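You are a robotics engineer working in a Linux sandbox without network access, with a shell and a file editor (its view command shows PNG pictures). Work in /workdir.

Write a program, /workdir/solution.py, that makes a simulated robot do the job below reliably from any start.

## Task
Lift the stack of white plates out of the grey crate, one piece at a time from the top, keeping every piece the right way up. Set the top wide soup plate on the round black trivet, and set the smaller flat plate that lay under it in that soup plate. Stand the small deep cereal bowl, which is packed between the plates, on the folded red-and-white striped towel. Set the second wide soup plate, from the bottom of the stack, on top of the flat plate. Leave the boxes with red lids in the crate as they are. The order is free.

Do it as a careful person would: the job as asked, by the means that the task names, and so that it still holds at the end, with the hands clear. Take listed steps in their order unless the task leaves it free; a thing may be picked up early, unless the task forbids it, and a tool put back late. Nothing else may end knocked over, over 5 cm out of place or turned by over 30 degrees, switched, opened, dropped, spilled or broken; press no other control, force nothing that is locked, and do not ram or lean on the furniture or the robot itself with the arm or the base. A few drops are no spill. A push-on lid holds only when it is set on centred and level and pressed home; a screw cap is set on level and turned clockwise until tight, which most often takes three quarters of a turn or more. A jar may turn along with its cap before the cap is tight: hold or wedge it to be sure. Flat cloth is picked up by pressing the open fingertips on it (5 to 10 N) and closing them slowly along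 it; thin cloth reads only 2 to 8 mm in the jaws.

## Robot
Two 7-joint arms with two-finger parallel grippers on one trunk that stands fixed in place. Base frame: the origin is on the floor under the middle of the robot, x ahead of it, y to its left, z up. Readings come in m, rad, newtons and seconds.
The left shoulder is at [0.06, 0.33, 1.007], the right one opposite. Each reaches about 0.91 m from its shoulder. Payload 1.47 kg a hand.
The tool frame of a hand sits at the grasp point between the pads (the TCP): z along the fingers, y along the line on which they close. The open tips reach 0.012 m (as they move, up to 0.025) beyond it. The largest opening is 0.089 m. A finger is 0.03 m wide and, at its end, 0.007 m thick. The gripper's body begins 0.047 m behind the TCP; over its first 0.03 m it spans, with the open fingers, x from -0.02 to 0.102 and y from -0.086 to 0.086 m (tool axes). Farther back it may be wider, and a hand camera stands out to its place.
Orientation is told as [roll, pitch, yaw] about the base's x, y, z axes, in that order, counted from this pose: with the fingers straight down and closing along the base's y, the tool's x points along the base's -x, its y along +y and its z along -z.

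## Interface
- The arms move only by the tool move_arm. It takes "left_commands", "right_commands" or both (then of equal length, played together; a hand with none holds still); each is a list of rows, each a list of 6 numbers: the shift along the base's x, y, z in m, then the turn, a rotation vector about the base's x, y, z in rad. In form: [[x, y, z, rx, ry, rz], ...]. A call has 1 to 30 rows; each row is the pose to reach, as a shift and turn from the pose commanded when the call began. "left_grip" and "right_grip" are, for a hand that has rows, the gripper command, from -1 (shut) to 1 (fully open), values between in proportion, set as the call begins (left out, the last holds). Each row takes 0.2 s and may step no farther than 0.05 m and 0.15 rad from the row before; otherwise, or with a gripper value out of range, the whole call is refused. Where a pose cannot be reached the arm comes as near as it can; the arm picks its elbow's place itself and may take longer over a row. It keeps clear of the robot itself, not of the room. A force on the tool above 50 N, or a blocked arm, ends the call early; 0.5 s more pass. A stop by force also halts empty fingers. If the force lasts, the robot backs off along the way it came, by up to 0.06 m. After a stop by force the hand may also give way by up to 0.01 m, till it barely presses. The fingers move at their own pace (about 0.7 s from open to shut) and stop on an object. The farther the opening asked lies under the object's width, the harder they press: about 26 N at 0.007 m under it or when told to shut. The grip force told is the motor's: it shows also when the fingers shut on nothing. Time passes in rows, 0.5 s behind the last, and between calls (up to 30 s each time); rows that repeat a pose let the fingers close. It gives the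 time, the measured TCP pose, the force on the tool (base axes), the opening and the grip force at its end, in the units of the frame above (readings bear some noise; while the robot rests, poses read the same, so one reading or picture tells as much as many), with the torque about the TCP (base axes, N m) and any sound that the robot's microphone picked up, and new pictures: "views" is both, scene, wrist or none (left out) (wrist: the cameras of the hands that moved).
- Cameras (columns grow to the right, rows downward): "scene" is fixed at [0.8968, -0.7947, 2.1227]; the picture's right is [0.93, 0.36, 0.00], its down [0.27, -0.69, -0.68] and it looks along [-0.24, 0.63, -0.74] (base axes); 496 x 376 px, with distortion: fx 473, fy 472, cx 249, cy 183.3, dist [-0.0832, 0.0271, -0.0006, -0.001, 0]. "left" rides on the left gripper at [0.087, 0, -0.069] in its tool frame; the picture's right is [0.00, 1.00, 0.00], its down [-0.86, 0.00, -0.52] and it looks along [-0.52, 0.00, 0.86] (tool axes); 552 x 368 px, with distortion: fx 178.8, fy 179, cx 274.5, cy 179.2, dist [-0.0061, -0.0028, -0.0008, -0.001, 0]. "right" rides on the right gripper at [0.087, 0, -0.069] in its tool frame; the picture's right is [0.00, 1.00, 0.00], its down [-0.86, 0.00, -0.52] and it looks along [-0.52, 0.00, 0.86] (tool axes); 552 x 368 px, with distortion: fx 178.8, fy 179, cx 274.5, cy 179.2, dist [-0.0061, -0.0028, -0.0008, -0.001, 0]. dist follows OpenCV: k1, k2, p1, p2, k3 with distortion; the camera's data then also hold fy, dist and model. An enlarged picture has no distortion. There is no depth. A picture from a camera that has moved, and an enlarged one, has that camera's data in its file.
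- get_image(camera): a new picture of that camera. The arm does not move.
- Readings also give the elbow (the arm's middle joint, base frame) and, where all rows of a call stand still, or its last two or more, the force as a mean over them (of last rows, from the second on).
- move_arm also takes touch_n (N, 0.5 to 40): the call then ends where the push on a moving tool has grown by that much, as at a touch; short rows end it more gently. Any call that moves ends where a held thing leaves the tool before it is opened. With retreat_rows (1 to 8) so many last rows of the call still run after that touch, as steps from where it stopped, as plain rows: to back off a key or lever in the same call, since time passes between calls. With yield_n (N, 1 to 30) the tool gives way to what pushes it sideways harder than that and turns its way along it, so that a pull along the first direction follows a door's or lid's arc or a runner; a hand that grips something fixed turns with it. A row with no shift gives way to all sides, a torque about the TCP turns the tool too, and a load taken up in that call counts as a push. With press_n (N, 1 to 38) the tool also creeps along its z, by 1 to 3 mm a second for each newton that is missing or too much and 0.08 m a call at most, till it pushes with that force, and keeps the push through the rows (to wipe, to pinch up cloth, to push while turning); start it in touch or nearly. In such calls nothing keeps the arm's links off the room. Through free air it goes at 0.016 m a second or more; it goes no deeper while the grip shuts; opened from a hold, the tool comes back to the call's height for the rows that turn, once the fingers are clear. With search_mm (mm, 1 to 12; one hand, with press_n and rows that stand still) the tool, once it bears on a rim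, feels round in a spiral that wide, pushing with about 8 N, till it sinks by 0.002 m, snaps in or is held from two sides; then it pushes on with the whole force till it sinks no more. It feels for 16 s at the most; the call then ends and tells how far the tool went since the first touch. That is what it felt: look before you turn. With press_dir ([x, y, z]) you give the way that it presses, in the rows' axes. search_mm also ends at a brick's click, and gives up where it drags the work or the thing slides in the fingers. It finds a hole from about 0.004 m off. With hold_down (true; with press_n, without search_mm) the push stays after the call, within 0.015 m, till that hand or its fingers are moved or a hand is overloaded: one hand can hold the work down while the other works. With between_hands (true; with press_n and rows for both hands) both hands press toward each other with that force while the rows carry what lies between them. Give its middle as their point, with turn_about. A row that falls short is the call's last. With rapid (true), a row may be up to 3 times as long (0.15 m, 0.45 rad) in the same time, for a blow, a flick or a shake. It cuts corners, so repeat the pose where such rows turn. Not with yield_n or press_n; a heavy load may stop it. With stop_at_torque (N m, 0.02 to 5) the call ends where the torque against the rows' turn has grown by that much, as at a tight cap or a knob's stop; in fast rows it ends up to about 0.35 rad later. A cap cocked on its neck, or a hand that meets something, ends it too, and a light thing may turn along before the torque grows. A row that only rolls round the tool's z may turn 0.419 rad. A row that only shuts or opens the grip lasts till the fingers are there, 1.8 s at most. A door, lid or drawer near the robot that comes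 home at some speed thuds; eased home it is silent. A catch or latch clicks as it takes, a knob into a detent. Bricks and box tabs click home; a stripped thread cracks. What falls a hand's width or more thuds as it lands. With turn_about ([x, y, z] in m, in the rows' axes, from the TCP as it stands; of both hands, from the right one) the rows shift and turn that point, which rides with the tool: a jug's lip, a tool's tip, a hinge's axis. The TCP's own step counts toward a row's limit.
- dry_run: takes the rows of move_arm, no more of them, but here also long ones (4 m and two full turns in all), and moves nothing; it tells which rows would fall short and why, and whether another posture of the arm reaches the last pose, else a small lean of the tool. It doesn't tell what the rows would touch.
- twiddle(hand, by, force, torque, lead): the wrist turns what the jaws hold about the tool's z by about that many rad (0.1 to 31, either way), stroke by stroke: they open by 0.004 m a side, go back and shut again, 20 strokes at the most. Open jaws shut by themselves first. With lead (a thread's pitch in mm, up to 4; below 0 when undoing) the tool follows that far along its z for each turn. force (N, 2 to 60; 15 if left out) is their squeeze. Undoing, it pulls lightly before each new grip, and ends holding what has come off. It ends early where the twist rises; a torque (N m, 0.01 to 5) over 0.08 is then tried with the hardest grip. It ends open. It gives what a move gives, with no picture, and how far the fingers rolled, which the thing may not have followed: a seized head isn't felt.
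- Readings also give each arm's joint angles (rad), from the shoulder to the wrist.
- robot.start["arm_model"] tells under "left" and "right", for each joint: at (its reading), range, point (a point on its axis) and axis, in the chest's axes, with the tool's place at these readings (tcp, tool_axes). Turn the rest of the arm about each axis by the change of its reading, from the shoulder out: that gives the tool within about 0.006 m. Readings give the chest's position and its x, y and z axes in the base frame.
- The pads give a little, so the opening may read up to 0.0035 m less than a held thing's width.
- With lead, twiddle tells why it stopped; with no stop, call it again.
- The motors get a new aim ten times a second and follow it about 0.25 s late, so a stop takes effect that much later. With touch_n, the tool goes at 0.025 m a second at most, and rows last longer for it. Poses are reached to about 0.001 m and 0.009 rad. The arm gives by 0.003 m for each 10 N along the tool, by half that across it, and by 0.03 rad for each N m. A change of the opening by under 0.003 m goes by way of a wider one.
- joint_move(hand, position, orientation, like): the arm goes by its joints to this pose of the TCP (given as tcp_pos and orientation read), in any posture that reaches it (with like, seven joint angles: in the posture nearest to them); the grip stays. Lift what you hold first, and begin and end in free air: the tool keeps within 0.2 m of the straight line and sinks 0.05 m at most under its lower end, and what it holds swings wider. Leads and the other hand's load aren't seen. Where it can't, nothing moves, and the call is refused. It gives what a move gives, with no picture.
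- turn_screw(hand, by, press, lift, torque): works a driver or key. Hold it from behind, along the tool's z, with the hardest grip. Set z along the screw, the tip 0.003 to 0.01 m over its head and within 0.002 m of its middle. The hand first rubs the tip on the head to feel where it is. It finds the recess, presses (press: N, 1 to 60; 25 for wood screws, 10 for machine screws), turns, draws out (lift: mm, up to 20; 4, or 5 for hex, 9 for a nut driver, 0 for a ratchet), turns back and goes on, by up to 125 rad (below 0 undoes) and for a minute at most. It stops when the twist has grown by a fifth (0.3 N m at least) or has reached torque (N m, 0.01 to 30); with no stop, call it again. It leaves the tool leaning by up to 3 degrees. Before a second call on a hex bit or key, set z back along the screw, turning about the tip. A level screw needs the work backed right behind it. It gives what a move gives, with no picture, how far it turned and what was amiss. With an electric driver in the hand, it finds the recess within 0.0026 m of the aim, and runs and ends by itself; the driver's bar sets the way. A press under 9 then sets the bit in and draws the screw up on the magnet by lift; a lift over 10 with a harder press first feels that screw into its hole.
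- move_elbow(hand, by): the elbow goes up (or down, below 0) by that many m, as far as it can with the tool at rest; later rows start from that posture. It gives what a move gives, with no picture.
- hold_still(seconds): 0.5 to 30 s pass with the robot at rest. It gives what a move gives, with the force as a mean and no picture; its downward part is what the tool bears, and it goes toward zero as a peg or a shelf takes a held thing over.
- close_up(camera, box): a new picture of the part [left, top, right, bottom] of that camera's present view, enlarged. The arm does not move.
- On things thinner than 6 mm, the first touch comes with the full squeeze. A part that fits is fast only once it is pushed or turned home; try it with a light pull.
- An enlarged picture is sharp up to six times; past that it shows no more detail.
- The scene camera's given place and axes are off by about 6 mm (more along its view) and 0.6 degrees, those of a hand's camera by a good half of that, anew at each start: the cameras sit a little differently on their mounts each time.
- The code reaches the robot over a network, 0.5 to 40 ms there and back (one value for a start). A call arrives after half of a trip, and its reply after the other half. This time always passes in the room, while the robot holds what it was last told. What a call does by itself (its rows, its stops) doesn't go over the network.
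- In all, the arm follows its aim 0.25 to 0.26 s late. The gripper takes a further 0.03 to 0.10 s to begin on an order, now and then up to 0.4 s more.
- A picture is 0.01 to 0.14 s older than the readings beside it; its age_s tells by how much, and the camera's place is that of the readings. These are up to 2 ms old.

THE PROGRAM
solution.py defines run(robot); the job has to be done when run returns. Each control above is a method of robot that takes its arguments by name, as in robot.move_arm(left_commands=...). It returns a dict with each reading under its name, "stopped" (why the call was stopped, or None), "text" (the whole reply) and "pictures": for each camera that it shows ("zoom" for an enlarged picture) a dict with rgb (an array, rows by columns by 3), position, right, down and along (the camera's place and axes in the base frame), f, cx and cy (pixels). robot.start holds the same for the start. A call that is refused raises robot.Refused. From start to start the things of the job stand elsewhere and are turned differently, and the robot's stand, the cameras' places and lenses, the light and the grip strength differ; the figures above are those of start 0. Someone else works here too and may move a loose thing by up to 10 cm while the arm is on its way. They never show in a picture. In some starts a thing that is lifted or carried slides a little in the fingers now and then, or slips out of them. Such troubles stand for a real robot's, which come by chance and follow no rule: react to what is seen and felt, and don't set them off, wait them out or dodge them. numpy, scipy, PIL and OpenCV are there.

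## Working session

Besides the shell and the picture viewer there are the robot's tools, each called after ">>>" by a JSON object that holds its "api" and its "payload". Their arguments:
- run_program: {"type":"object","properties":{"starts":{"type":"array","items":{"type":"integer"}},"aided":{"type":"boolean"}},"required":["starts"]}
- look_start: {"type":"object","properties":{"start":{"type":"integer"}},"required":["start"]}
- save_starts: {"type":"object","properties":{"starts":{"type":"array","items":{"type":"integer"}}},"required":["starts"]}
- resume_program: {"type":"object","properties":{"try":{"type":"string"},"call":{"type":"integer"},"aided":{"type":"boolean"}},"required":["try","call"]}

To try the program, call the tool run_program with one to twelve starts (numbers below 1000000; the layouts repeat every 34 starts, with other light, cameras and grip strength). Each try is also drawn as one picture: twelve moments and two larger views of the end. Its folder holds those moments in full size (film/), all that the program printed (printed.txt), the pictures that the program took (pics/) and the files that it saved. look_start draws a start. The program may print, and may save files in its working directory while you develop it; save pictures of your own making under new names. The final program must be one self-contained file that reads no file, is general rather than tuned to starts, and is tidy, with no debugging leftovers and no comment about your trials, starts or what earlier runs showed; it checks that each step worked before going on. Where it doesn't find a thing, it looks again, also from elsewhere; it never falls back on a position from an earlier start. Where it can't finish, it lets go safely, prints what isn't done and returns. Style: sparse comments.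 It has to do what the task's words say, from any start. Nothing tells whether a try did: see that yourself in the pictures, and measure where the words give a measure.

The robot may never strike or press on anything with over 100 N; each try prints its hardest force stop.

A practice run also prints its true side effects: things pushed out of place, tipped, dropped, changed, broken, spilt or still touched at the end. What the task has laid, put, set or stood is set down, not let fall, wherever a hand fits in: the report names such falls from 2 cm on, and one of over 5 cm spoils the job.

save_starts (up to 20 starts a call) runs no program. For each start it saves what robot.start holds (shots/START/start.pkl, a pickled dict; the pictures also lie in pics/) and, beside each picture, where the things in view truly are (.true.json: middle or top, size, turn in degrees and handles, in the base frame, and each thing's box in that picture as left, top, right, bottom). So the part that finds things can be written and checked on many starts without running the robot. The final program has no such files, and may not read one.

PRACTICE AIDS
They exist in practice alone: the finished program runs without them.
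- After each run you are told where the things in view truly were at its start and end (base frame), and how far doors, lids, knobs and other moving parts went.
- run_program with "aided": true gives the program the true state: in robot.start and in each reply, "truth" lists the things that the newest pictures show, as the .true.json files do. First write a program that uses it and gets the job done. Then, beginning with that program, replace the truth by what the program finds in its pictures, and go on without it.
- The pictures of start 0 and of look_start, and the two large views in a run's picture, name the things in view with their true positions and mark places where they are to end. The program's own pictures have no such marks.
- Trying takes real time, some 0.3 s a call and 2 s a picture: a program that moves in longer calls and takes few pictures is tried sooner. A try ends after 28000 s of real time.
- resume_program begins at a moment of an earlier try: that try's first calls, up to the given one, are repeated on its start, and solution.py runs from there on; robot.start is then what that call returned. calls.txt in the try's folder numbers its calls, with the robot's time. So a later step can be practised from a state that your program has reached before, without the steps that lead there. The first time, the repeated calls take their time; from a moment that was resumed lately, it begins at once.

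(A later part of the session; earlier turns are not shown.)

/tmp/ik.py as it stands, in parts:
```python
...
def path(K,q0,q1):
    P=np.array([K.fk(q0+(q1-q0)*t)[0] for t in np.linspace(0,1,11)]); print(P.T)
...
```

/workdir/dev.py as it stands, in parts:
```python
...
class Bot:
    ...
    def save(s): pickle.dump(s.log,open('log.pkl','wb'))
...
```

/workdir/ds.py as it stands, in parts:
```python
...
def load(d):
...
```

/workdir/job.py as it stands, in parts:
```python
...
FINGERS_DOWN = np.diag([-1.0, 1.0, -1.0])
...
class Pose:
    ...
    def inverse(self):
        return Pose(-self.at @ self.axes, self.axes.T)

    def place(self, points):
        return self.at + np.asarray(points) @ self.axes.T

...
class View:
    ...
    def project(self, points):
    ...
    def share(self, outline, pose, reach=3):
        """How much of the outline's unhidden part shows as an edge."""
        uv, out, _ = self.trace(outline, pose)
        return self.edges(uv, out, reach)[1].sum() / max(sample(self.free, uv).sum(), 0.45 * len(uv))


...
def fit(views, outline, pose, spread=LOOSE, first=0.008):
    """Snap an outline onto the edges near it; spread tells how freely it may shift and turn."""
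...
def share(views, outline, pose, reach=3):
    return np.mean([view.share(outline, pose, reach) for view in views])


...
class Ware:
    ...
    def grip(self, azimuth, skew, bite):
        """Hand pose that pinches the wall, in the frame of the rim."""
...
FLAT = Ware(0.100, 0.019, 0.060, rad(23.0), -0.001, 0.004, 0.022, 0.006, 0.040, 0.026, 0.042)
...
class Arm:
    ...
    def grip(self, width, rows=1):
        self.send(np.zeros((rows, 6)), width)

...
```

>>> {"api": "run_program", "payload": {"starts": [205,208,209,210,211,214,215,216,217,218,219,220], "aided": true}}

```text
start 205: the program ran to its end; ended at 294 s after 213 calls; force stops 0; side effects: none; picture: runs/037_start205/film.png
truly, at the start (base frame, m): striped soup bowl middle [0.709, -0.075, 1.188], turned 0.0 degrees; trivet middle [0.836, 0.253, 0.919], turned -86.0 degrees; side plate middle [0.7, -0.08, 1.168], turned 0.0 degrees; cereal bowl middle [0.7, -0.08, 1.129], turned 0.0 degrees; folded tea towel middle [0.555, 0.272, 0.918], turned -76.0 degrees; striped soup bowl middle [0.7, -0.08, 1.113], turned 0.0 degrees
truly, at the end (base frame, m): striped soup bowl middle [0.838, 0.252, 0.952], turned -22.0 degrees; trivet middle [0.836, 0.253, 0.919], turned -86.0 degrees; side plate middle [0.832, 0.257, 0.949], turned 16.0 degrees; cereal bowl middle [0.552, 0.268, 0.961], turned 35.0 degrees; folded tea towel middle [0.555, 0.272, 0.918], turned -76.0 degrees; striped soup bowl middle [0.84, 0.252, 0.969], turned 44.0 degrees
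truly, parts that move: top sink unit drawer slides from 0 (shut) to 475 (open) mm: 0 at the start, 0 to 0 on the way, 0 at the end; second sink unit drawer slides from 0 (shut) to 475 (open) mm: 0 at the start, 0 to 0 on the way, 0 at the end; tap spout turns from 0 (shut) to 60 (open) degrees: 0 at the start, 0 to 0 on the way, 0 at the end

start 208: the program ran to its end; ended at 293 s after 213 calls; force stops 0; side effects: none; picture: runs/037_start208/film.png
truly, at the start (base frame, m): striped soup bowl middle [0.759, -0.125, 1.188], turned 0.0 degrees; trivet middle [0.869, 0.176, 0.919], turned 15.0 degrees; side plate middle [0.75, -0.13, 1.168], turned 0.0 degrees; cereal bowl middle [0.75, -0.13, 1.129], turned 0.0 degrees; folded tea towel middle [0.624, 0.231, 0.918], turned 73.0 degrees; striped soup bowl middle [0.75, -0.13, 1.113], turned 0.0 degrees
truly, at the end (base frame, m): striped soup bowl middle [0.872, 0.175, 0.952], turned -26.0 degrees; trivet middle [0.869, 0.176, 0.919], turned 15.0 degrees; side plate middle [0.866, 0.181, 0.949], turned 11.0 degrees; cereal bowl middle [0.623, 0.233, 0.961], turned 26.0 degrees; folded tea towel middle [0.624, 0.231, 0.918], turned 73.0 degrees; striped soup bowl middle [0.874, 0.176, 0.969], turned 33.0 degrees
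truly, parts that move: top sink unit drawer slides from 0 (shut) to 475 (open) mm: 0 at the start, 0 to 0 on the way, 0 at the end; second sink unit drawer slides from 0 (shut) to 475 (open) mm: 0 at the start, 0 to 0 on the way, 0 at the end

start 209: the program ran to its end; ended at 300 s after 213 calls; force stops 0; side effects: none; picture: runs/037_start209/film.png
truly, at the start (base frame, m): striped soup bowl middle [0.759, -0.125, 1.188], turned 0.0 degrees; trivet middle [0.838, 0.225, 0.919], turned 5.0 degrees; side plate middle [0.75, -0.13, 1.168], turned 0.0 degrees; cereal bowl middle [0.75, -0.13, 1.129], turned 0.0 degrees; folded tea towel middle [0.597, 0.236, 0.918], turned -66.0 degrees; striped soup bowl middle [0.75, -0.13, 1.113], turned 0.0 degrees
truly, at the end (base frame, m): striped soup bowl middle [0.84, 0.223, 0.952], turned -22.0 degrees; trivet middle [0.838, 0.225, 0.919], turned 5.0 degrees; side plate middle [0.84, 0.225, 0.949], turned 14.0 degrees; cereal bowl middle [0.597, 0.236, 0.961], turned 35.0 degrees; folded tea towel middle [0.597, 0.236, 0.918], turned -66.0 degrees; striped soup bowl middle [0.842, 0.224, 0.969], turned 41.0 degrees
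truly, parts that move: top sink unit drawer slides from 0 (shut) to 475 (open) mm: 0 at the start, 0 to 0 on the way, 0 at the end; second sink unit drawer slides from 0 (shut) to 475 (open) mm: 0 at the start, 0 to 0 on the way, 0 at the end

start 210: the program ran to its end; ended at 296 s after 213 calls; force stops 0; side effects: none; picture: runs/037_start210/film.png
truly, at the start (base frame, m): striped soup bowl middle [0.809, -0.125, 1.188], turned 0.0 degrees; trivet middle [0.893, 0.163, 0.919], turned 165.0 degrees; side plate middle [0.8, -0.13, 1.168], turned 0.0 degrees; cereal bowl middle [0.8, -0.13, 1.129], turned 0.0 degrees; folded tea towel middle [0.655, 0.178, 0.918], turned 110.0 degrees; striped soup bowl middle [0.8, -0.13, 1.113], turned 0.0 degrees
truly, at the end (base frame, m): striped soup bowl middle [0.892, 0.161, 0.952], turned -24.0 degrees; trivet middle [0.893, 0.163, 0.919], turned 165.0 degrees; side plate middle [0.891, 0.165, 0.949], turned 12.0 degrees; cereal bowl middle [0.65, 0.179, 0.961], turned 35.0 degrees; folded tea towel middle [0.655, 0.178, 0.918], turned 110.0 degrees; striped soup bowl middle [0.887, 0.161, 0.969], turned 21.0 degrees
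truly, parts that move: top sink unit drawer slides from 0 (shut) to 475 (open) mm: 0 at the start, 0 to 0 on the way, 0 at the end; second sink unit drawer slides from 0 (shut) to 475 (open) mm: 0 at the start, 0 to 0 on the way, 0 at the end

start 211: the program ran to its end; ended at 292 s after 213 calls; force stops 0; side effects: none; picture: runs/037_start211/film.png
truly, at the start (base frame, m): striped soup bowl middle [0.809, -0.125, 1.188], turned 0.0 degrees; trivet middle [0.893, 0.206, 0.919], turned -156.0 degrees; side plate middle [0.8, -0.13, 1.168], turned 0.0 degrees; cereal bowl middle [0.8, -0.13, 1.129], turned 0.0 degrees; folded tea towel middle [0.646, 0.146, 0.918], turned 115.0 degrees; striped soup bowl middle [0.8, -0.13, 1.113], turned 0.0 degrees
truly, at the end (base frame, m): striped soup bowl middle [0.895, 0.202, 0.952], turned -23.0 degrees; trivet middle [0.893, 0.206, 0.919], turned -156.0 degrees; side plate middle [0.895, 0.202, 0.949], turned 14.0 degrees; cereal bowl middle [0.642, 0.147, 0.961], turned 12.0 degrees; folded tea towel middle [0.646, 0.146, 0.918], turned 115.0 degrees; striped soup bowl middle [0.893, 0.202, 0.969], turned 26.0 degrees
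truly, parts that move: top sink unit drawer slides from 0 (shut) to 475 (open) mm: 0 at the start, 0 to 0 on the way, 0 at the end; second sink unit drawer slides from 0 (shut) to 475 (open) mm: 0 at the start, 0 to 0 on the way, 0 at the end

start 214: the program ran to its end; ended at 300 s after 217 calls; force stops 0; side effects: none; picture: runs/037_start214/film.png
truly, at the start (base frame, m): striped soup bowl middle [0.709, -0.175, 1.188], turned 0.0 degrees; trivet middle [0.825, 0.174, 0.919], turned -5.0 degrees; side plate middle [0.7, -0.18, 1.168], turned 0.0 degrees; cereal bowl middle [0.7, -0.18, 1.129], turned 0.0 degrees; folded tea towel middle [0.55, 0.12, 0.918], turned -49.0 degrees; striped soup bowl middle [0.7, -0.18, 1.113], turned 0.0 degrees
truly, at the end (base frame, m): striped soup bowl middle [0.823, 0.17, 0.952], turned -24.0 degrees; trivet middle [0.825, 0.174, 0.919], turned -5.0 degrees; side plate middle [0.819, 0.178, 0.949], turned 12.0 degrees; cereal bowl middle [0.552, 0.123, 0.961], turned 35.0 degrees; folded tea towel middle [0.551, 0.12, 0.918], turned -49.0 degrees; striped soup bowl middle [0.823, 0.172, 0.969], turned 36.0 degrees; oblong box lid middle [0.7, -0.18, 1.081], turned 0.0 degrees; food box middle [0.7, -0.18, 1.051], turned 0.0 degrees
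truly, parts that move: top sink unit drawer slides from 0 (shut) to 475 (open) mm: 0 at the start, 0 to 0 on the way, 0 at the end; second sink unit drawer slides from 0 (shut) to 475 (open) mm: 0 at the start, 0 to 0 on the way, 0 at the end

start 215: the program ran to its end; ended at 299 s after 216 calls; force stops 0; side effects: none; picture: runs/037_start215/film.png
truly, at the start (base frame, m): striped soup bowl middle [0.759, -0.175, 1.188], turned 0.0 degrees; trivet middle [0.851, 0.179, 0.919], turned 114.0 degrees; side plate middle [0.75, -0.18, 1.168], turned 0.0 degrees; cereal bowl middle [0.75, -0.18, 1.129], turned 0.0 degrees; folded tea towel middle [0.597, 0.12, 0.918], turned 25.0 degrees; striped soup bowl middle [0.75, -0.18, 1.113], turned 0.0 degrees
truly, at the end (base frame, m): striped soup bowl middle [0.856, 0.179, 0.952], turned -23.0 degrees; trivet middle [0.851, 0.179, 0.919], turned 114.0 degrees; side plate middle [0.856, 0.179, 0.949], turned 14.0 degrees; cereal bowl middle [0.604, 0.126, 0.961], turned 34.0 degrees; folded tea towel middle [0.597, 0.12, 0.918], turned 25.0 degrees; striped soup bowl middle [0.858, 0.179, 0.969], turned 36.0 degrees
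truly, parts that move: top sink unit drawer slides from 0 (shut) to 475 (open) mm: 0 at the start, 0 to 0 on the way, 0 at the end; second sink unit drawer slides from 0 (shut) to 475 (open) mm: 0 at the start, 0 to 0 on the way, 0 at the end

start 216: the program ran to its end; ended at 296 s after 213 calls; force stops 0; side effects: none; picture: runs/037_start216/film.png
truly, at the start (base frame, m): striped soup bowl middle [0.809, -0.075, 1.188], turned 0.0 degrees; trivet middle [0.931, 0.287, 0.919], turned -103.0 degrees; side plate middle [0.8, -0.08, 1.168], turned 0.0 degrees; cereal bowl middle [0.8, -0.08, 1.129], turned 0.0 degrees; folded tea towel middle [0.68, 0.261, 0.918], turned -2.0 degrees; striped soup bowl middle [0.8, -0.08, 1.113], turned 0.0 degrees
truly, at the end (base frame, m): striped soup bowl middle [0.935, 0.286, 0.952], turned -22.0 degrees; trivet middle [0.931, 0.287, 0.919], turned -103.0 degrees; side plate middle [0.934, 0.286, 0.949], turned 22.0 degrees; cereal bowl middle [0.679, 0.263, 0.961], turned -7.0 degrees; folded tea towel middle [0.68, 0.261, 0.918], turned -2.0 degrees; striped soup bowl middle [0.932, 0.286, 0.969], turned 32.0 degrees
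truly, parts that move: top sink unit drawer slides from 0 (shut) to 475 (open) mm: 0 at the start, 0 to 0 on the way, 0 at the end; second sink unit drawer slides from 0 (shut) to 475 (open) mm: 0 at the start, 0 to 0 on the way, 0 at the end

start 217: the program ran to its end; ended at 354 s after 247 calls; force stops 0; side effects: none; picture: runs/037_start217/film.png
truly, at the start (base frame, m): striped soup bowl middle [0.709, -0.075, 1.188], turned 0.0 degrees; trivet middle [0.823, 0.282, 0.919], turned -88.0 degrees; side plate middle [0.7, -0.08, 1.168], turned 0.0 degrees; cereal bowl middle [0.7, -0.08, 1.129], turned 0.0 degrees; folded tea towel middle [0.582, 0.299, 0.918], turned -176.0 degrees; striped soup bowl middle [0.7, -0.08, 1.113], turned 0.0 degrees
truly, at the end (base frame, m): striped soup bowl middle [0.824, 0.28, 0.952], turned -20.0 degrees; trivet middle [0.823, 0.282, 0.919], turned -88.0 degrees; side plate middle [0.822, 0.281, 0.949], turned 18.0 degrees; cereal bowl middle [0.576, 0.299, 0.961], turned 12.0 degrees; folded tea towel middle [0.582, 0.299, 0.918], turned -176.0 degrees; striped soup bowl middle [0.823, 0.281, 0.969], turned 44.0 degrees
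truly, parts that move: top sink unit drawer slides from 0 (shut) to 475 (open) mm: 0 at the start, 0 to 0 on the way, 0 at the end; tap spout turns from 0 (shut) to 60 (open) degrees: 0 at the start, 0 to 0 on the way, 0 at the end; second sink unit drawer slides from 0 (shut) to 475 (open) mm: 0 at the start, 0 to 0 on the way, 0 at the end

start 218: the program ran to its end; ended at 303 s after 213 calls; force stops 0; side effects: none; picture: runs/037_start218/film.png
truly, at the start (base frame, m): striped soup bowl middle [0.809, -0.075, 1.188], turned 0.0 degrees; trivet middle [0.898, 0.23, 0.919], turned 164.0 degrees; side plate middle [0.8, -0.08, 1.168], turned 0.0 degrees; cereal bowl middle [0.8, -0.08, 1.129], turned 0.0 degrees; folded tea towel middle [0.65, 0.268, 0.918], turned -62.0 degrees; striped soup bowl middle [0.8, -0.08, 1.113], turned 0.0 degrees
truly, at the end (base frame, m): striped soup bowl middle [0.907, 0.227, 0.952], turned -26.0 degrees; trivet middle [0.898, 0.23, 0.919], turned 163.0 degrees; side plate middle [0.9, 0.23, 0.949], turned 14.0 degrees; cereal bowl middle [0.649, 0.265, 0.961], turned 10.0 degrees; folded tea towel middle [0.65, 0.268, 0.918], turned -62.0 degrees; striped soup bowl middle [0.907, 0.228, 0.969], turned 30.0 degrees
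truly, parts that move: top sink unit drawer slides from 0 (shut) to 475 (open) mm: 0 at the start, 0 to 0 on the way, 0 at the end; second sink unit drawer slides from 0 (shut) to 475 (open) mm: 0 at the start, 0 to 0 on the way, 0 at the end

start 219: the program ran to its end; ended at 290 s after 213 calls; force stops 0; side effects: none; picture: runs/037_start219/film.png
truly, at the start (base frame, m): striped soup bowl middle [0.759, -0.075, 1.188], turned 0.0 degrees; trivet middle [0.824, 0.249, 0.919], turned -96.0 degrees; side plate middle [0.75, -0.08, 1.168], turned 0.0 degrees; cereal bowl middle [0.75, -0.08, 1.129], turned 0.0 degrees; folded tea towel middle [0.596, 0.254, 0.918], turned -110.0 degrees; striped soup bowl middle [0.75, -0.08, 1.113], turned 0.0 degrees
truly, at the end (base frame, m): striped soup bowl middle [0.831, 0.248, 0.952], turned -23.0 degrees; trivet middle [0.824, 0.249, 0.919], turned -96.0 degrees; side plate middle [0.829, 0.249, 0.949], turned 16.0 degrees; cereal bowl middle [0.597, 0.253, 0.961], turned 24.0 degrees; folded tea towel middle [0.596, 0.254, 0.918], turned -110.0 degrees; striped soup bowl middle [0.827, 0.25, 0.969], turned 43.0 degrees
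truly, parts that move: top sink unit drawer slides from 0 (shut) to 475 (open) mm: 0 at the start, 0 to 0 on the way, 0 at the end; second sink unit drawer slides from 0 (shut) to 475 (open) mm: 0 at the start, 0 to 0 on the way, 0 at the end

start 220: the program ran to its end; ended at 302 s after 213 calls; force stops 0; side effects: none; picture: runs/037_start220/film.png
truly, at the start (base frame, m): striped soup bowl middle [0.759, -0.175, 1.188], turned 0.0 degrees; trivet middle [0.858, 0.19, 0.919], turned 18.0 degrees; side plate middle [0.75, -0.18, 1.168], turned 0.0 degrees; cereal bowl middle [0.75, -0.18, 1.129], turned 0.0 degrees; folded tea towel middle [0.632, 0.184, 0.918], turned 2.0 degrees; striped soup bowl middle [0.75, -0.18, 1.113], turned 0.0 degrees
truly, at the end (base frame, m): striped soup bowl middle [0.857, 0.184, 0.952], turned -25.0 degrees; trivet middle [0.858, 0.19, 0.919], turned 18.0 degrees; side plate middle [0.856, 0.186, 0.949], turned 14.0 degrees; cereal bowl middle [0.632, 0.187, 0.961], turned 34.0 degrees; folded tea towel middle [0.632, 0.184, 0.918], turned 2.0 degrees; striped soup bowl middle [0.855, 0.184, 0.969], turned 34.0 degrees
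truly, parts that move: top sink unit drawer slides from 0 (shut) to 475 (open) mm: 0 at the start, 0 to 0 on the way, 0 at the end; second sink unit drawer slides from 0 (shut) to 475 (open) mm: 0 at the start, 0 to 0 on the way, 0 at the end
```

```bash
cd /workdir; python3 summ.py 036 037 | cut -c1-260; for s in 205 208 214 218; do echo == $s; grep -A9 "let_in" runs/037_start$s/trace.txt | grep -v "let_in\|withdraw\|joint_move" | head -9 | sed -e "s/q \[.*//" | cut -c1-150; done
```

```text
036_start206 top  5/t0 flat  1/t0 last  2/t0 bowl  4/t0 | 41-41-41-41 37-37-37-37 38-38-38-38 41-41-41-41 | pop, pop snap, snap 
037_start205 top  2/t0 flat  8/t3 last  2/t3 bowl  5/t0 | 41-36-43-43 38-38-38-38 32-32-32-32 46-46-46-46 | 
037_start208 top  3/t0 flat  8/t4 last  2/t4 bowl  2/t0 | 46-46-46-42 38-42-42-42 32-32-32-32 41-41-41-41 | 
037_start209 top  3/t0 flat  2/t1 last  2/t1 bowl  0/t0 | 48-38-32-32 38-38-43-43 40-40-40v9-40 41-41-41-41 | 
037_start210 top  2/t0 flat  4/t2 last  5/t2 bowl  5/t0 | 41-41-41-41 39-39-39-39 32-32-32-32 41-41-41-41 | pop snap 
037_start211 top  4/t0 flat  0/t0 last  2/t0 bowl  4/t0 | 45-45-45-41 38-38-38-38 37-37-37-37 41-41-41-41 | 
037_start214 top  4/t0 flat  9/t4 last  2/t4 bowl  3/t0 | 41-41-41-41 42-42-42-42 39-39-39v12-39v10 41-41-41-41 | pop snap 
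037_start215 top  5/t0 flat  0/t0 last  2/t0 bowl  9/t0 | 37-37-37-37 37-37-37-43 37-37v11-37v10-37v14 41-41-47-47 | pop snap 
037_start216 top  4/t0 flat  1/t0 last  3/t0 bowl  2/t0 | 41-41-41-41 38-38-45-41 32-32-32-32 41-41-41-41 | pop, pop snap, snap 
037_start217 top  2/t0 flat  2/t1 last  1/t1 bowl  6/t0 | 41-41-34-34 38-42-42-42 32-32v32 32-32-32-32 41-41-41-37 | Trying the cereal bowl again: it slid in the fingers. pop snap pop snap 
037_start218 top  9/t0 flat  8/t3 last  1/t3 bowl  3/t0 | 45-45-45-45 37-37-42-42 32-32-28-28 41-41-35-35 | 
037_start219 top  7/t0 flat  2/t1 last  4/t1 bowl  1/t0 | 41-41-36-41 37-37-37-43 37-37-37-37 41-41-41-41 | 
037_start220 top  6/t0 flat  2/t1 last  2/t1 bowl  3/t0 | 41-41-34-29 38-38-44-44 32-32-32-32 41-41-32-32 | pop snap 
== 205
       side pla [0.83, 0.259, 0.95] t4
   ~ best_fit [0.8284, 0.2561, 0.957] t4 [0.969] r0.099
109 156 l level [0.7482, 0.3094, 1.0029] F [-0.2, -0.7, -0.1] T0.04 w 0.0 
110 158 l level [0.7488, 0.3092, 0.9867] F [1.0, -0.3, 0.1] T0.06 w 0.0 
111 160 l level [0.7505, 0.3077, 0.9851] F [0.4, -0.5, 1.2] T0.04 w 0.0 
112 161 l level [0.7471, 0.3109, 1.013] F [-0.1, 0.4, -1.5] T0.06 w 0.0 
--
       striped  [0.84, 0.252, 0.969] t3
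   ~ best_fit None r0.099
== 208
       side pla [0.864, 0.182, 0.949] t4 | striped  [0.872, 0.175, 0.952] t0
   ~ best_fit [0.866, 0.182, 0.9596] t5 [0.959] r0.099
109 159 l level [0.7908, 0.242, 1.0043] F [-0.8, 0.5, 0.2] T0.01 w 0.0001 
110 161 l level [0.7909, 0.2421, 0.9862] F [0.0, -0.5, -0.1] T0.04 w 0.0001 
111 162 l level [0.792, 0.2406, 0.9856] F [-0.1, 0.6, 0.1] T0.03 w 0.0001 
112 163 l level [0.7906, 0.242, 1.0186] F [0.3, -0.1, 0.2] T0.03 w 0.0001 
--
       striped  [0.874, 0.176, 0.969] t4
   ~ best_fit None r0.099
== 214
       side pla [0.816, 0.181, 0.95] t5 | striped  [0.823, 0.17, 0.952] t0
   ~ best_fit [0.8147, 0.1785, 0.9582] t5 [0.964] r0.099
109 156 l level [0.7427, 0.2399, 1.0019] F [0.4, 0.0, 0.7] T0.02 w 0.0 
110 158 l level [0.74, 0.2402, 0.9883] F [-1.0, 0.0, 0.1] T0.02 w 0.0 
111 160 l level [0.7445, 0.2368, 0.9844] F [0.0, 0.5, 0.1] T0.02 w 0.0 
112 160 l level [0.7393, 0.2408, 1.0155] F [0.6, 0.5, -0.7] T0.06 w 0.0 
--
       striped  [0.823, 0.172, 0.969] t4
   ~ best_fit None r0.099
== 218
       side pla [0.896, 0.233, 0.95] t5 | striped  [0.906, 0.228, 0.952] t0
   ~ best_fit [0.8981, 0.2322, 0.9602] t4 [0.94] r0.099
109 164 l level [0.8186, 0.2883, 1.0067] F [0.2, 0.1, 0.2] T0.03 w 0.0 
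110 167 l level [0.8193, 0.2873, 0.9868] F [0.6, -0.3, 0.4] T0.02 w 0.0 
111 168 l level [0.8211, 0.2868, 0.9856] F [0.6, 0.9, -0.3] T0.04 w 0.0 
112 170 l level [0.8193, 0.2874, 1.0191] F [0.3, 0.0, 0.4] T0.02 w 0.0 
--
       striped  [0.907, 0.228, 0.969] t3
   ~ best_fit None r0.099
```

>>> {"api": "run_program", "payload": {"starts": [223,224,225,227,228,229,231,232,233,235,236,213], "aided": true}}

```text
start 223: the program ran to its end; ended at 282 s after 215 calls; force stops 0; side effects: none; picture: runs/038_start223/film.png
truly, at the start (base frame, m): striped soup bowl middle [0.759, -0.075, 1.188], turned 0.0 degrees; trivet middle [0.831, 0.223, 0.919], turned -160.0 degrees; side plate middle [0.75, -0.08, 1.168], turned 0.0 degrees; cereal bowl middle [0.75, -0.08, 1.129], turned 0.0 degrees; folded tea towel middle [0.606, 0.185, 0.918], turned 93.0 degrees; striped soup bowl middle [0.75, -0.08, 1.113], turned 0.0 degrees
truly, at the end (base frame, m): striped soup bowl middle [0.832, 0.222, 0.952], turned -24.0 degrees; trivet middle [0.831, 0.223, 0.919], turned -160.0 degrees; side plate middle [0.831, 0.223, 0.949], turned 14.0 degrees; cereal bowl middle [0.607, 0.186, 0.961], turned 1.0 degrees; folded tea towel middle [0.606, 0.185, 0.918], turned 93.0 degrees; striped soup bowl middle [0.83, 0.225, 0.969], turned 41.0 degrees
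truly, parts that move: top sink unit drawer slides from 0 (shut) to 475 (open) mm: 0 at the start, 0 to 0 on the way, 0 at the end; second sink unit drawer slides from 0 (shut) to 475 (open) mm: 0 at the start, 0 to 0 on the way, 0 at the end

start 224: the program ran to its end; ended at 349 s after 255 calls; force stops 0; side effects: none; picture: runs/038_start224/film.png
truly, at the start (base frame, m): striped soup bowl middle [0.759, -0.175, 1.188], turned 0.0 degrees; trivet middle [0.874, 0.133, 0.919], turned -87.0 degrees; side plate middle [0.75, -0.18, 1.168], turned 0.0 degrees; cereal bowl middle [0.75, -0.18, 1.129], turned 0.0 degrees; folded tea towel middle [0.6, 0.121, 0.918], turned -67.0 degrees; striped soup bowl middle [0.75, -0.18, 1.113], turned 0.0 degrees
truly, at the end (base frame, m): striped soup bowl middle [0.874, 0.13, 0.952], turned -28.0 degrees; trivet middle [0.874, 0.133, 0.919], turned -87.0 degrees; side plate middle [0.873, 0.131, 0.949], turned 9.0 degrees; cereal bowl middle [0.599, 0.119, 0.961], turned 34.0 degrees; folded tea towel middle [0.6, 0.121, 0.918], turned -67.0 degrees; striped soup bowl middle [0.872, 0.128, 0.969], turned 33.0 degrees
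truly, parts that move: top sink unit drawer slides from 0 (shut) to 475 (open) mm: 0 at the start, 0 to 0 on the way, 0 at the end; second sink unit drawer slides from 0 (shut) to 475 (open) mm: 0 at the start, 0 to 0 on the way, 0 at the end

start 225: the program ran to its end; ended at 345 s after 249 calls; force stops 0; side effects: none; picture: runs/038_start225/film.png
truly, at the start (base frame, m): striped soup bowl middle [0.809, -0.125, 1.188], turned 0.0 degrees; trivet middle [0.893, 0.218, 0.919], turned -9.0 degrees; side plate middle [0.8, -0.13, 1.168], turned 0.0 degrees; cereal bowl middle [0.8, -0.13, 1.129], turned 0.0 degrees; folded tea towel middle [0.66, 0.246, 0.918], turned 100.0 degrees; striped soup bowl middle [0.8, -0.13, 1.113], turned 0.0 degrees
truly, at the end (base frame, m): striped soup bowl middle [0.9, 0.214, 0.952], turned -23.0 degrees; trivet middle [0.893, 0.218, 0.919], turned -9.0 degrees; side plate middle [0.892, 0.224, 0.95], turned 14.0 degrees; cereal bowl middle [0.657, 0.248, 0.961], turned 24.0 degrees; folded tea towel middle [0.66, 0.246, 0.918], turned 100.0 degrees; striped soup bowl middle [0.904, 0.213, 0.97], turned 20.0 degrees
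truly, parts that move: top sink unit drawer slides from 0 (shut) to 475 (open) mm: 0 at the start, 0 to 0 on the way, 0 at the end; second sink unit drawer slides from 0 (shut) to 475 (open) mm: 0 at the start, 0 to 0 on the way, 0 at the end

start 227: the program ran to its end; ended at 288 s after 213 calls; force stops 0; side effects: none; picture: runs/038_start227/film.png
truly, at the start (base frame, m): striped soup bowl middle [0.709, -0.075, 1.188], turned 0.0 degrees; trivet middle [0.833, 0.227, 0.919], turned 87.0 degrees; side plate middle [0.7, -0.08, 1.168], turned 0.0 degrees; cereal bowl middle [0.7, -0.08, 1.129], turned 0.0 degrees; folded tea towel middle [0.608, 0.283, 0.918], turned -31.0 degrees; striped soup bowl middle [0.7, -0.08, 1.113], turned 0.0 degrees
truly, at the end (base frame, m): striped soup bowl middle [0.835, 0.226, 0.952], turned -22.0 degrees; trivet middle [0.833, 0.227, 0.919], turned 87.0 degrees; side plate middle [0.832, 0.229, 0.949], turned 15.0 degrees; cereal bowl middle [0.61, 0.281, 0.961], turned -7.0 degrees; folded tea towel middle [0.608, 0.283, 0.918], turned -31.0 degrees; striped soup bowl middle [0.833, 0.229, 0.969], turned 28.0 degrees
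truly, parts that move: tap spout turns from 0 (shut) to 60 (open) degrees: 0 at the start, 0 to 0 on the way, 0 at the end; top sink unit drawer slides from 0 (shut) to 475 (open) mm: 0 at the start, 0 to 0 on the way, 0 at the end; second sink unit drawer slides from 0 (shut) to 475 (open) mm: 0 at the start, 0 to 0 on the way, 0 at the end

start 228: the program ran to its end; ended at 284 s after 213 calls; force stops 0; side effects: none; picture: runs/038_start228/film.png
truly, at the start (base frame, m): striped soup bowl middle [0.759, -0.125, 1.188], turned 0.0 degrees; trivet middle [0.849, 0.216, 0.919], turned -127.0 degrees; side plate middle [0.75, -0.13, 1.168], turned 0.0 degrees; cereal bowl middle [0.75, -0.13, 1.129], turned 0.0 degrees; folded tea towel middle [0.615, 0.2, 0.918], turned 0.0 degrees; striped soup bowl middle [0.75, -0.13, 1.113], turned 0.0 degrees
truly, at the end (base frame, m): striped soup bowl middle [0.851, 0.214, 0.952], turned -24.0 degrees; trivet middle [0.849, 0.216, 0.919], turned -127.0 degrees; side plate middle [0.85, 0.215, 0.949], turned 15.0 degrees; cereal bowl middle [0.613, 0.202, 0.961], turned 28.0 degrees; folded tea towel middle [0.615, 0.2, 0.918], turned 0.0 degrees; striped soup bowl middle [0.851, 0.215, 0.969], turned 39.0 degrees
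truly, parts that move: top sink unit drawer slides from 0 (shut) to 475 (open) mm: 0 at the start, 0 to 0 on the way, 0 at the end; second sink unit drawer slides from 0 (shut) to 475 (open) mm: 0 at the start, 0 to 0 on the way, 0 at the end

start 229: the program ran to its end; ended at 296 s after 217 calls; force stops 0; side effects: none; picture: runs/038_start229/film.png
truly, at the start (base frame, m): striped soup bowl middle [0.759, -0.125, 1.188], turned 0.0 degrees; trivet middle [0.88, 0.182, 0.919], turned -81.0 degrees; side plate middle [0.75, -0.13, 1.168], turned 0.0 degrees; cereal bowl middle [0.75, -0.13, 1.129], turned 0.0 degrees; folded tea towel middle [0.62, 0.151, 0.918], turned 157.0 degrees; striped soup bowl middle [0.75, -0.13, 1.113], turned 0.0 degrees
truly, at the end (base frame, m): striped soup bowl middle [0.882, 0.183, 0.952], turned -26.0 degrees; trivet middle [0.88, 0.182, 0.919], turned -81.0 degrees; side plate middle [0.882, 0.185, 0.949], turned 12.0 degrees; cereal bowl middle [0.621, 0.151, 0.961], turned 20.0 degrees; folded tea towel middle [0.62, 0.151, 0.918], turned 157.0 degrees; striped soup bowl middle [0.88, 0.183, 0.969], turned 38.0 degrees
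truly, parts that move: top sink unit drawer slides from 0 (shut) to 475 (open) mm: 0 at the start, 0 to 0 on the way, 0 at the end; second sink unit drawer slides from 0 (shut) to 475 (open) mm: 0 at the start, 0 to 0 on the way, 0 at the end

start 231: the program ran to its end; ended at 277 s after 213 calls; force stops 0; side effects: none; picture: runs/038_start231/film.png
truly, at the start (base frame, m): striped soup bowl middle [0.809, -0.075, 1.188], turned 0.0 degrees; trivet middle [0.901, 0.234, 0.919], turned -96.0 degrees; side plate middle [0.8, -0.08, 1.168], turned 0.0 degrees; cereal bowl middle [0.8, -0.08, 1.129], turned 0.0 degrees; folded tea towel middle [0.667, 0.177, 0.918], turned -96.0 degrees; striped soup bowl middle [0.8, -0.08, 1.113], turned 0.0 degrees
truly, at the end (base frame, m): striped soup bowl middle [0.904, 0.234, 0.952], turned -24.0 degrees; trivet middle [0.901, 0.234, 0.919], turned -96.0 degrees; side plate middle [0.898, 0.238, 0.949], turned 16.0 degrees; cereal bowl middle [0.664, 0.175, 0.961], turned 1.0 degrees; folded tea towel middle [0.667, 0.177, 0.918], turned -96.0 degrees; striped soup bowl middle [0.905, 0.235, 0.969], turned 28.0 degrees
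truly, parts that move: top sink unit drawer slides from 0 (shut) to 475 (open) mm: 0 at the start, 0 to 0 on the way, 0 at the end; second sink unit drawer slides from 0 (shut) to 475 (open) mm: 0 at the start, 0 to 0 on the way, 0 at the end

start 232: the program ran to its end; ended at 321 s after 239 calls; force stops 0; side effects: none; picture: runs/038_start232/film.png
truly, at the start (base frame, m): striped soup bowl middle [0.759, -0.075, 1.188], turned 0.0 degrees; trivet middle [0.857, 0.246, 0.919], turned -52.0 degrees; side plate middle [0.75, -0.08, 1.168], turned 0.0 degrees; cereal bowl middle [0.75, -0.08, 1.129], turned 0.0 degrees; folded tea towel middle [0.61, 0.31, 0.918], turned 85.0 degrees; striped soup bowl middle [0.75, -0.08, 1.113], turned 0.0 degrees
truly, at the end (base frame, m): striped soup bowl middle [0.858, 0.247, 0.952], turned -24.0 degrees; trivet middle [0.857, 0.246, 0.919], turned -52.0 degrees; side plate middle [0.856, 0.248, 0.949], turned 16.0 degrees; cereal bowl middle [0.601, 0.31, 0.961], turned 13.0 degrees; folded tea towel middle [0.61, 0.31, 0.918], turned 85.0 degrees; striped soup bowl middle [0.857, 0.243, 0.969], turned 34.0 degrees
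truly, parts that move: top sink unit drawer slides from 0 (shut) to 475 (open) mm: 0 at the start, 0 to 0 on the way, 0 at the end; second sink unit drawer slides from 0 (shut) to 475 (open) mm: 0 at the start, 0 to 0 on the way, 0 at the end

start 233: the program ran to its end; ended at 277 s after 213 calls; force stops 0; side effects: none; picture: runs/038_start233/film.png
truly, at the start (base frame, m): striped soup bowl middle [0.709, -0.075, 1.188], turned 0.0 degrees; trivet middle [0.801, 0.221, 0.919], turned 62.0 degrees; side plate middle [0.7, -0.08, 1.168], turned 0.0 degrees; cereal bowl middle [0.7, -0.08, 1.129], turned 0.0 degrees; folded tea towel middle [0.554, 0.285, 0.918], turned -93.0 degrees; striped soup bowl middle [0.7, -0.08, 1.113], turned 0.0 degrees
truly, at the end (base frame, m): striped soup bowl middle [0.805, 0.218, 0.952], turned -24.0 degrees; trivet middle [0.801, 0.221, 0.919], turned 62.0 degrees; side plate middle [0.803, 0.22, 0.949], turned 14.0 degrees; cereal bowl middle [0.555, 0.284, 0.961], turned 26.0 degrees; folded tea towel middle [0.554, 0.285, 0.918], turned -93.0 degrees; striped soup bowl middle [0.806, 0.219, 0.969], turned 35.0 degrees
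truly, parts that move: top sink unit drawer slides from 0 (shut) to 475 (open) mm: 0 at the start, 0 to 0 on the way, 0 at the end; second sink unit drawer slides from 0 (shut) to 475 (open) mm: 0 at the start, 0 to 0 on the way, 0 at the end; tap spout turns from 0 (shut) to 60 (open) degrees: 0 at the start, 0 to 0 on the way, 0 at the end

start 235: the program ran to its end; ended at 334 s after 249 calls; force stops 0; side effects: none; picture: runs/038_start235/film.png
truly, at the start (base frame, m): striped soup bowl middle [0.709, -0.175, 1.188], turned 0.0 degrees; trivet middle [0.814, 0.188, 0.919], turned -75.0 degrees; side plate middle [0.7, -0.18, 1.168], turned 0.0 degrees; cereal bowl middle [0.7, -0.18, 1.129], turned 0.0 degrees; folded tea towel middle [0.563, 0.1, 0.918], turned -79.0 degrees; striped soup bowl middle [0.7, -0.18, 1.113], turned 0.0 degrees
truly, at the end (base frame, m): striped soup bowl middle [0.819, 0.184, 0.952], turned -21.0 degrees; trivet middle [0.814, 0.188, 0.919], turned -75.0 degrees; side plate middle [0.817, 0.187, 0.949], turned 14.0 degrees; cereal bowl middle [0.565, 0.099, 0.961], turned 27.0 degrees; folded tea towel middle [0.563, 0.1, 0.918], turned -79.0 degrees; striped soup bowl middle [0.821, 0.182, 0.969], turned 34.0 degrees; oblong box lid middle [0.7, -0.18, 1.081], turned 0.0 degrees; food box middle [0.7, -0.18, 1.052], turned 0.0 degrees
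truly, parts that move: top sink unit drawer slides from 0 (shut) to 475 (open) mm: 0 at the start, 0 to 0 on the way, 0 at the end; second sink unit drawer slides from 0 (shut) to 475 (open) mm: 0 at the start, 0 to 0 on the way, 0 at the end

start 236: the program ran to its end; ended at 284 s after 213 calls; force stops 0; side effects: none; picture: runs/038_start236/film.png
truly, at the start (base frame, m): striped soup bowl middle [0.809, -0.175, 1.188], turned 0.0 degrees; trivet middle [0.903, 0.153, 0.919], turned 66.0 degrees; side plate middle [0.8, -0.18, 1.168], turned 0.0 degrees; cereal bowl middle [0.8, -0.18, 1.129], turned 0.0 degrees; folded tea towel middle [0.665, 0.15, 0.918], turned 0.0 degrees; striped soup bowl middle [0.8, -0.18, 1.113], turned 0.0 degrees
truly, at the end (base frame, m): striped soup bowl middle [0.906, 0.151, 0.952], turned -6.0 degrees; trivet middle [0.903, 0.153, 0.919], turned 66.0 degrees; side plate middle [0.906, 0.151, 0.949], turned 11.0 degrees; cereal bowl middle [0.662, 0.153, 0.961], turned 33.0 degrees; folded tea towel middle [0.665, 0.15, 0.918], turned 0.0 degrees; striped soup bowl middle [0.903, 0.15, 0.969], turned 17.0 degrees
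truly, parts that move: top sink unit drawer slides from 0 (shut) to 475 (open) mm: 0 at the start, 0 to 0 on the way, 0 at the end; second sink unit drawer slides from 0 (shut) to 475 (open) mm: 0 at the start, 0 to 0 on the way, 0 at the end

start 213: the program ran to its end; ended at 282 s after 213 calls; force stops 0; side effects: none; picture: runs/038_start213/film.png
truly, at the start (base frame, m): striped soup bowl middle [0.759, -0.125, 1.188], turned 0.0 degrees; trivet middle [0.915, 0.233, 0.919], turned -170.0 degrees; side plate middle [0.75, -0.13, 1.168], turned 0.0 degrees; cereal bowl middle [0.75, -0.13, 1.129], turned 0.0 degrees; folded tea towel middle [0.616, 0.177, 0.918], turned 62.0 degrees; striped soup bowl middle [0.75, -0.13, 1.113], turned 0.0 degrees
truly, at the end (base frame, m): striped soup bowl middle [0.898, 0.223, 0.952], turned -21.0 degrees; trivet middle [0.915, 0.233, 0.919], turned -170.0 degrees; side plate middle [0.891, 0.232, 0.95], turned 15.0 degrees; cereal bowl middle [0.612, 0.18, 0.961], turned 28.0 degrees; folded tea towel middle [0.616, 0.177, 0.918], turned 62.0 degrees; striped soup bowl middle [0.897, 0.223, 0.969], turned 37.0 degrees
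truly, parts that move: top sink unit drawer slides from 0 (shut) to 475 (open) mm: 0 at the start, 0 to 0 on the way, 0 at the end; second sink unit drawer slides from 0 (shut) to 475 (open) mm: 0 at the start, 0 to 0 on the way, 0 at the end
```

```bash
cd /workdir; python3 summ.py 038 | cut -c1-300
```

```text
038_start213 top 20/t0 flat 11/t5 last  1/t5 bowl  5/t0 | 41-36-36-36 38-38-31-42 32-32-32-32 41-41-41-41 | 
038_start223 top  1/t0 flat  1/t1 last  4/t1 bowl  1/t0 | 36-36-36-36 43-43-38-47 38-38-38-38 47-47-47-43 | 
038_start224 top  3/t0 flat  1/t1 last  3/t1 bowl  2/t0 | 41-41-41v54 41-41-41-41 39-43-43v9-43v9 36-36-36v10-36 41-41-41-41 | Trying the top soup plate again: it slid in the fingers. pop snap pop, pop snap, snap pop, pop snap pop snap pop snap, snap pop snap short1
038_start225 top  8/t0 flat 13/t5 last  4/t4 bowl  4/t0 | 41-41-41-41 38-38-45-45 32-17v53 36-36-36-36v10 41-41-41-41 | Trying the cereal bowl again: it slid in the fingers. pop, pop snap, snap pop snap 
038_start227 top  2/t0 flat  4/t2 last  4/t2 bowl  3/t0 | 41-41-41-41 38-38-38-38 32-32-32-37 41-41-41-41 | 
038_start228 top  3/t0 flat  1/t1 last  1/t1 bowl  3/t0 | 41-41-33-33 36-41-36-46 32-32-32-32 41-41-41-41 | 
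038_start229 top  2/t0 flat  2/t1 last  2/t1 bowl  1/t0 | 41-41-41-41 38-42-42-42 32-32v10-32v10-32v11 41-46-40-40 | 
038_start231 top  3/t0 flat  7/t3 last  1/t3 bowl  4/t0 | 36-36-36-40 39-39-43-43 32-32-32-32 41-41-41-41 | 
038_start232 top  1/t0 flat  2/t1 last  4/t1 bowl  9/t0 | 41-41-34-40 26-11 40-40-40-40 26-26-26-22 41-41-36-36 | Trying the flat plate again: it slid in the fingers. 
038_start233 top  5/t0 flat  3/t1 last  1/t1 bowl  1/t0 | 41-41-41-41 38-38-38-38 40-40-40-40 41-41-41-41 | 
038_start235 top  6/t0 flat  4/t2 last  3/t2 bowl  2/t0 | 41-41-41-41 38-38-46-46v9 32-40v16 40-40-28-38 41-41-41-41 | Trying the cereal bowl again: it slid in the fingers. 
038_start236 top  4/t0 flat  0/t0 last  3/t0 bowl  4/t0 | 36-36-36-44 39-39-45-45 32-32-32-32 41-41-46-40 | 
```

```bash
cd /workdir; python3 slides.py '038_start232' '038_start235' '038_start224' | cut -c1-220; awk '/plan_hold/{n++} n==2' runs/038_start232/trace.txt | sed -e "s/q \[[^]]*\]//" | cut -c1-170 | grep -v "joint_move\|withdraw" | tail -26; grep -n "out of reach" runs/038_start224/trace.txt | cut -c1-330
```

```text
038_start224 side p F27 [ 0. 27. 80.] t15 w4 @186 [ 0. 27. 80.] t15 w4 @190
038_start224 stripe F27 [  1.  54. 101.] t7 w5 @323 [  1.  54. 101.] t7 w5 @326
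038_start232 side p F26 [ 4. 27. 81.] t16 w5 @164 [ 4. 27. 81.] t16 w5 @168
038_start232 stripe F26 [  1.  55. 105.] t6 w4 @294 [  1.  55. 105.] t6 w4 @297
038_start235 side p F27 [ 3. 27. 78.] t16 w5 @130 [ 4. 26. 80.] t17 w5 @134
038_start235 stripe F27 [ -2.  54. 104.] t7 w5 @308 [ -2.  54. 103.] t7 w5 @310
   ~ best_fit [0.7348, -0.0674, 1.1778] t5 [0.914] r0.099
76 110 l grasp<pick [0.6576, 0.027, 1.2013] F [-0.7, -0.5, 1.0] T0.04 w 0.0224  
77 113 l grasp<pick [0.6819, -0.0021, 1.1829] F [1.1, -0.3, -0.6] T0.03 w 0.0224  
78 114 l grasp<pick [0.6801, -0.0006, 1.1802] F [-0.1, -0.3, 0.7] T0.05 w 0.0111  
79 115 l grip<grasp [0.6796, -0.0007, 1.1806] F [1.6, 0.8, 2.7] T0.46 w 0.0051  
   ~ grasp bite 0.0390
80 117 l lift [0.6797, -0.0005, 1.2149] F [0.1, -0.3, -3.3] T0.26 w 0.0043  
       side pla [0.736, -0.063, 1.201] t7
   ~ best_fit [0.7426, -0.0762, 1.207] t8 [0.929 0.249] r0.099
   ~ measure bite 0.0265 droop 0.004
83 119 l lift [0.6805, -0.0016, 1.2552] F [0.0, 0.7, -3.4] T0.28 w 0.0043  
       side pla [0.735, -0.062, 1.23] t16
       side pla [0.735, -0.062, 1.23] t15
   ~ best_fit [0.7521, -0.0858, 1.2277] t15 [0.911 0.222] r0.099
   ~ measure bite 0.0113 droop 0.000
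86 122 l set_down<put_back [0.6655, 0.0168, 1.211] F [-0.3, 0.5, -3.4] T0.28 w 0.0043  
87 125 l set_down<put_back [0.6644, 0.0175, 1.1864] F [-0.1, 0.3, -1.8] T0.12 w 0.0043  {'stopped in row 11 (left hand)': 'the force on the tool changed by as much as was
88 126 l grip<let_go [0.6644, 0.0176, 1.1865] F [-0.3, -0.4, -0.4] T0.03 w 0.0119  
89 127 l let_go<put_back [0.6655, 0.0165, 1.189] F [0.5, -0.2, 1.0] T0.01 w 0.02  
90 128 l let_go<put_back [0.648, 0.038, 1.2039] F [0.2, 0.6, 0.1] T0.04 w 0.02  
Trying the flat plate again: it slid in the fingers.
       cereal b [0.749, -0.079, 1.129] t0 | side pla [0.721, -0.046, 1.172] t10 | striped  [0.749, -0.079, 1.113] t0
   ~ best_fit None r0.099
   ~ best_fit [0.7218, -0.0454, 1.1821] t9 [0.82  0.628] r0.099
   ~ best_fit [0.8521, 0.2495, 0.9741] t0 [0.777] r0.127
   ~ best_fit [0.7493, -0.0764, 1.0803] t0 [0.43  0.509] r0.218
42:37 64 l set_down<put_back [0.6422, -0.141, 1.3051] F [-0.5, -0.1, -3.8] T0.23 w 0.0068 q [ 0.8  0.8 -0.6  1.2] {'left hand out of reach, approached': 'row 5 (row 5: the arm is stretched; short by 0.009 m and 0.0 rad)'}
```

```bash
cd /workdir; cat > /tmp/c232.py <<'E'
import sys; sys.path.insert(0,'/workdir')
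import pickle,numpy as np,ds,cv2
from job import *
from PIL import Image
np.set_printoptions(precision=3,suppress=True)
ds.WANT=('measure',)
L=ds.load('runs/038_start232'); ims=[]
for n in (81,84):
    i=[k for k,r in enumerate(L) if r['n']==n][0]; a,b=L[i],L[i+1]; st=a['state']; views=[a['view'],b['view']]
    hand=Pose(np.array(st['left_tcp_pos']),Rotation.from_euler('xyz',st['left_orientation']).as_matrix()@FINGERS_DOWN)
    for bite in (0.039,0.033,0.025,0.017,0.009):
        lv=hand@FLAT.grip(0,0,bite).inverse(); r=fit(views,FLAT.outline,lv,first=0.012)
        print(n,bite,r.at,round(np.degrees(r.tilt)),np.array([v.share(FLAT.outline,r) for v in views]),round(share(views,FLAT.outline,lv,10),2))
        if bite in(0.039,0.009) and n==84:
            for v in views:
                im=v.rgb.astype(np.uint8).copy()
                for u in v.project(r.place(FLAT.outline.points))[::3]: cv2.circle(im,tuple(int(x) for x in u),1,(255,0,0),-1)
                ims.append(im)
Image.fromarray(np.vstack([np.hstack(ims[:2]),np.hstack(ims[2:])])).save('view/m.png')
E
python3 /tmp/c232.py
```

```text
81 0.039 [ 0.732 -0.064  1.211] 8 [0.82  0.319] 0.53
81 0.033 [ 0.732 -0.064  1.211] 8 [0.822 0.32 ] 0.54
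81 0.025 [ 0.741 -0.075  1.207] 8 [0.926 0.246] 0.57
81 0.017 [ 0.742 -0.076  1.207] 8 [0.93  0.247] 0.61
81 0.009 [ 0.749 -0.076  1.203] 6 [0.606 0.228] 0.58
84 0.039 [ 0.732 -0.064  1.239] 16 [0.819 0.253] 0.49
84 0.033 [ 0.732 -0.064  1.239] 16 [0.82  0.253] 0.5
84 0.025 [ 0.736 -0.069  1.236] 16 [0.922 0.179] 0.54
84 0.017 [ 0.752 -0.086  1.228] 15 [0.911 0.221] 0.59
84 0.009 [ 0.756 -0.082  1.226] 14 [0.604 0.227] 0.58
```

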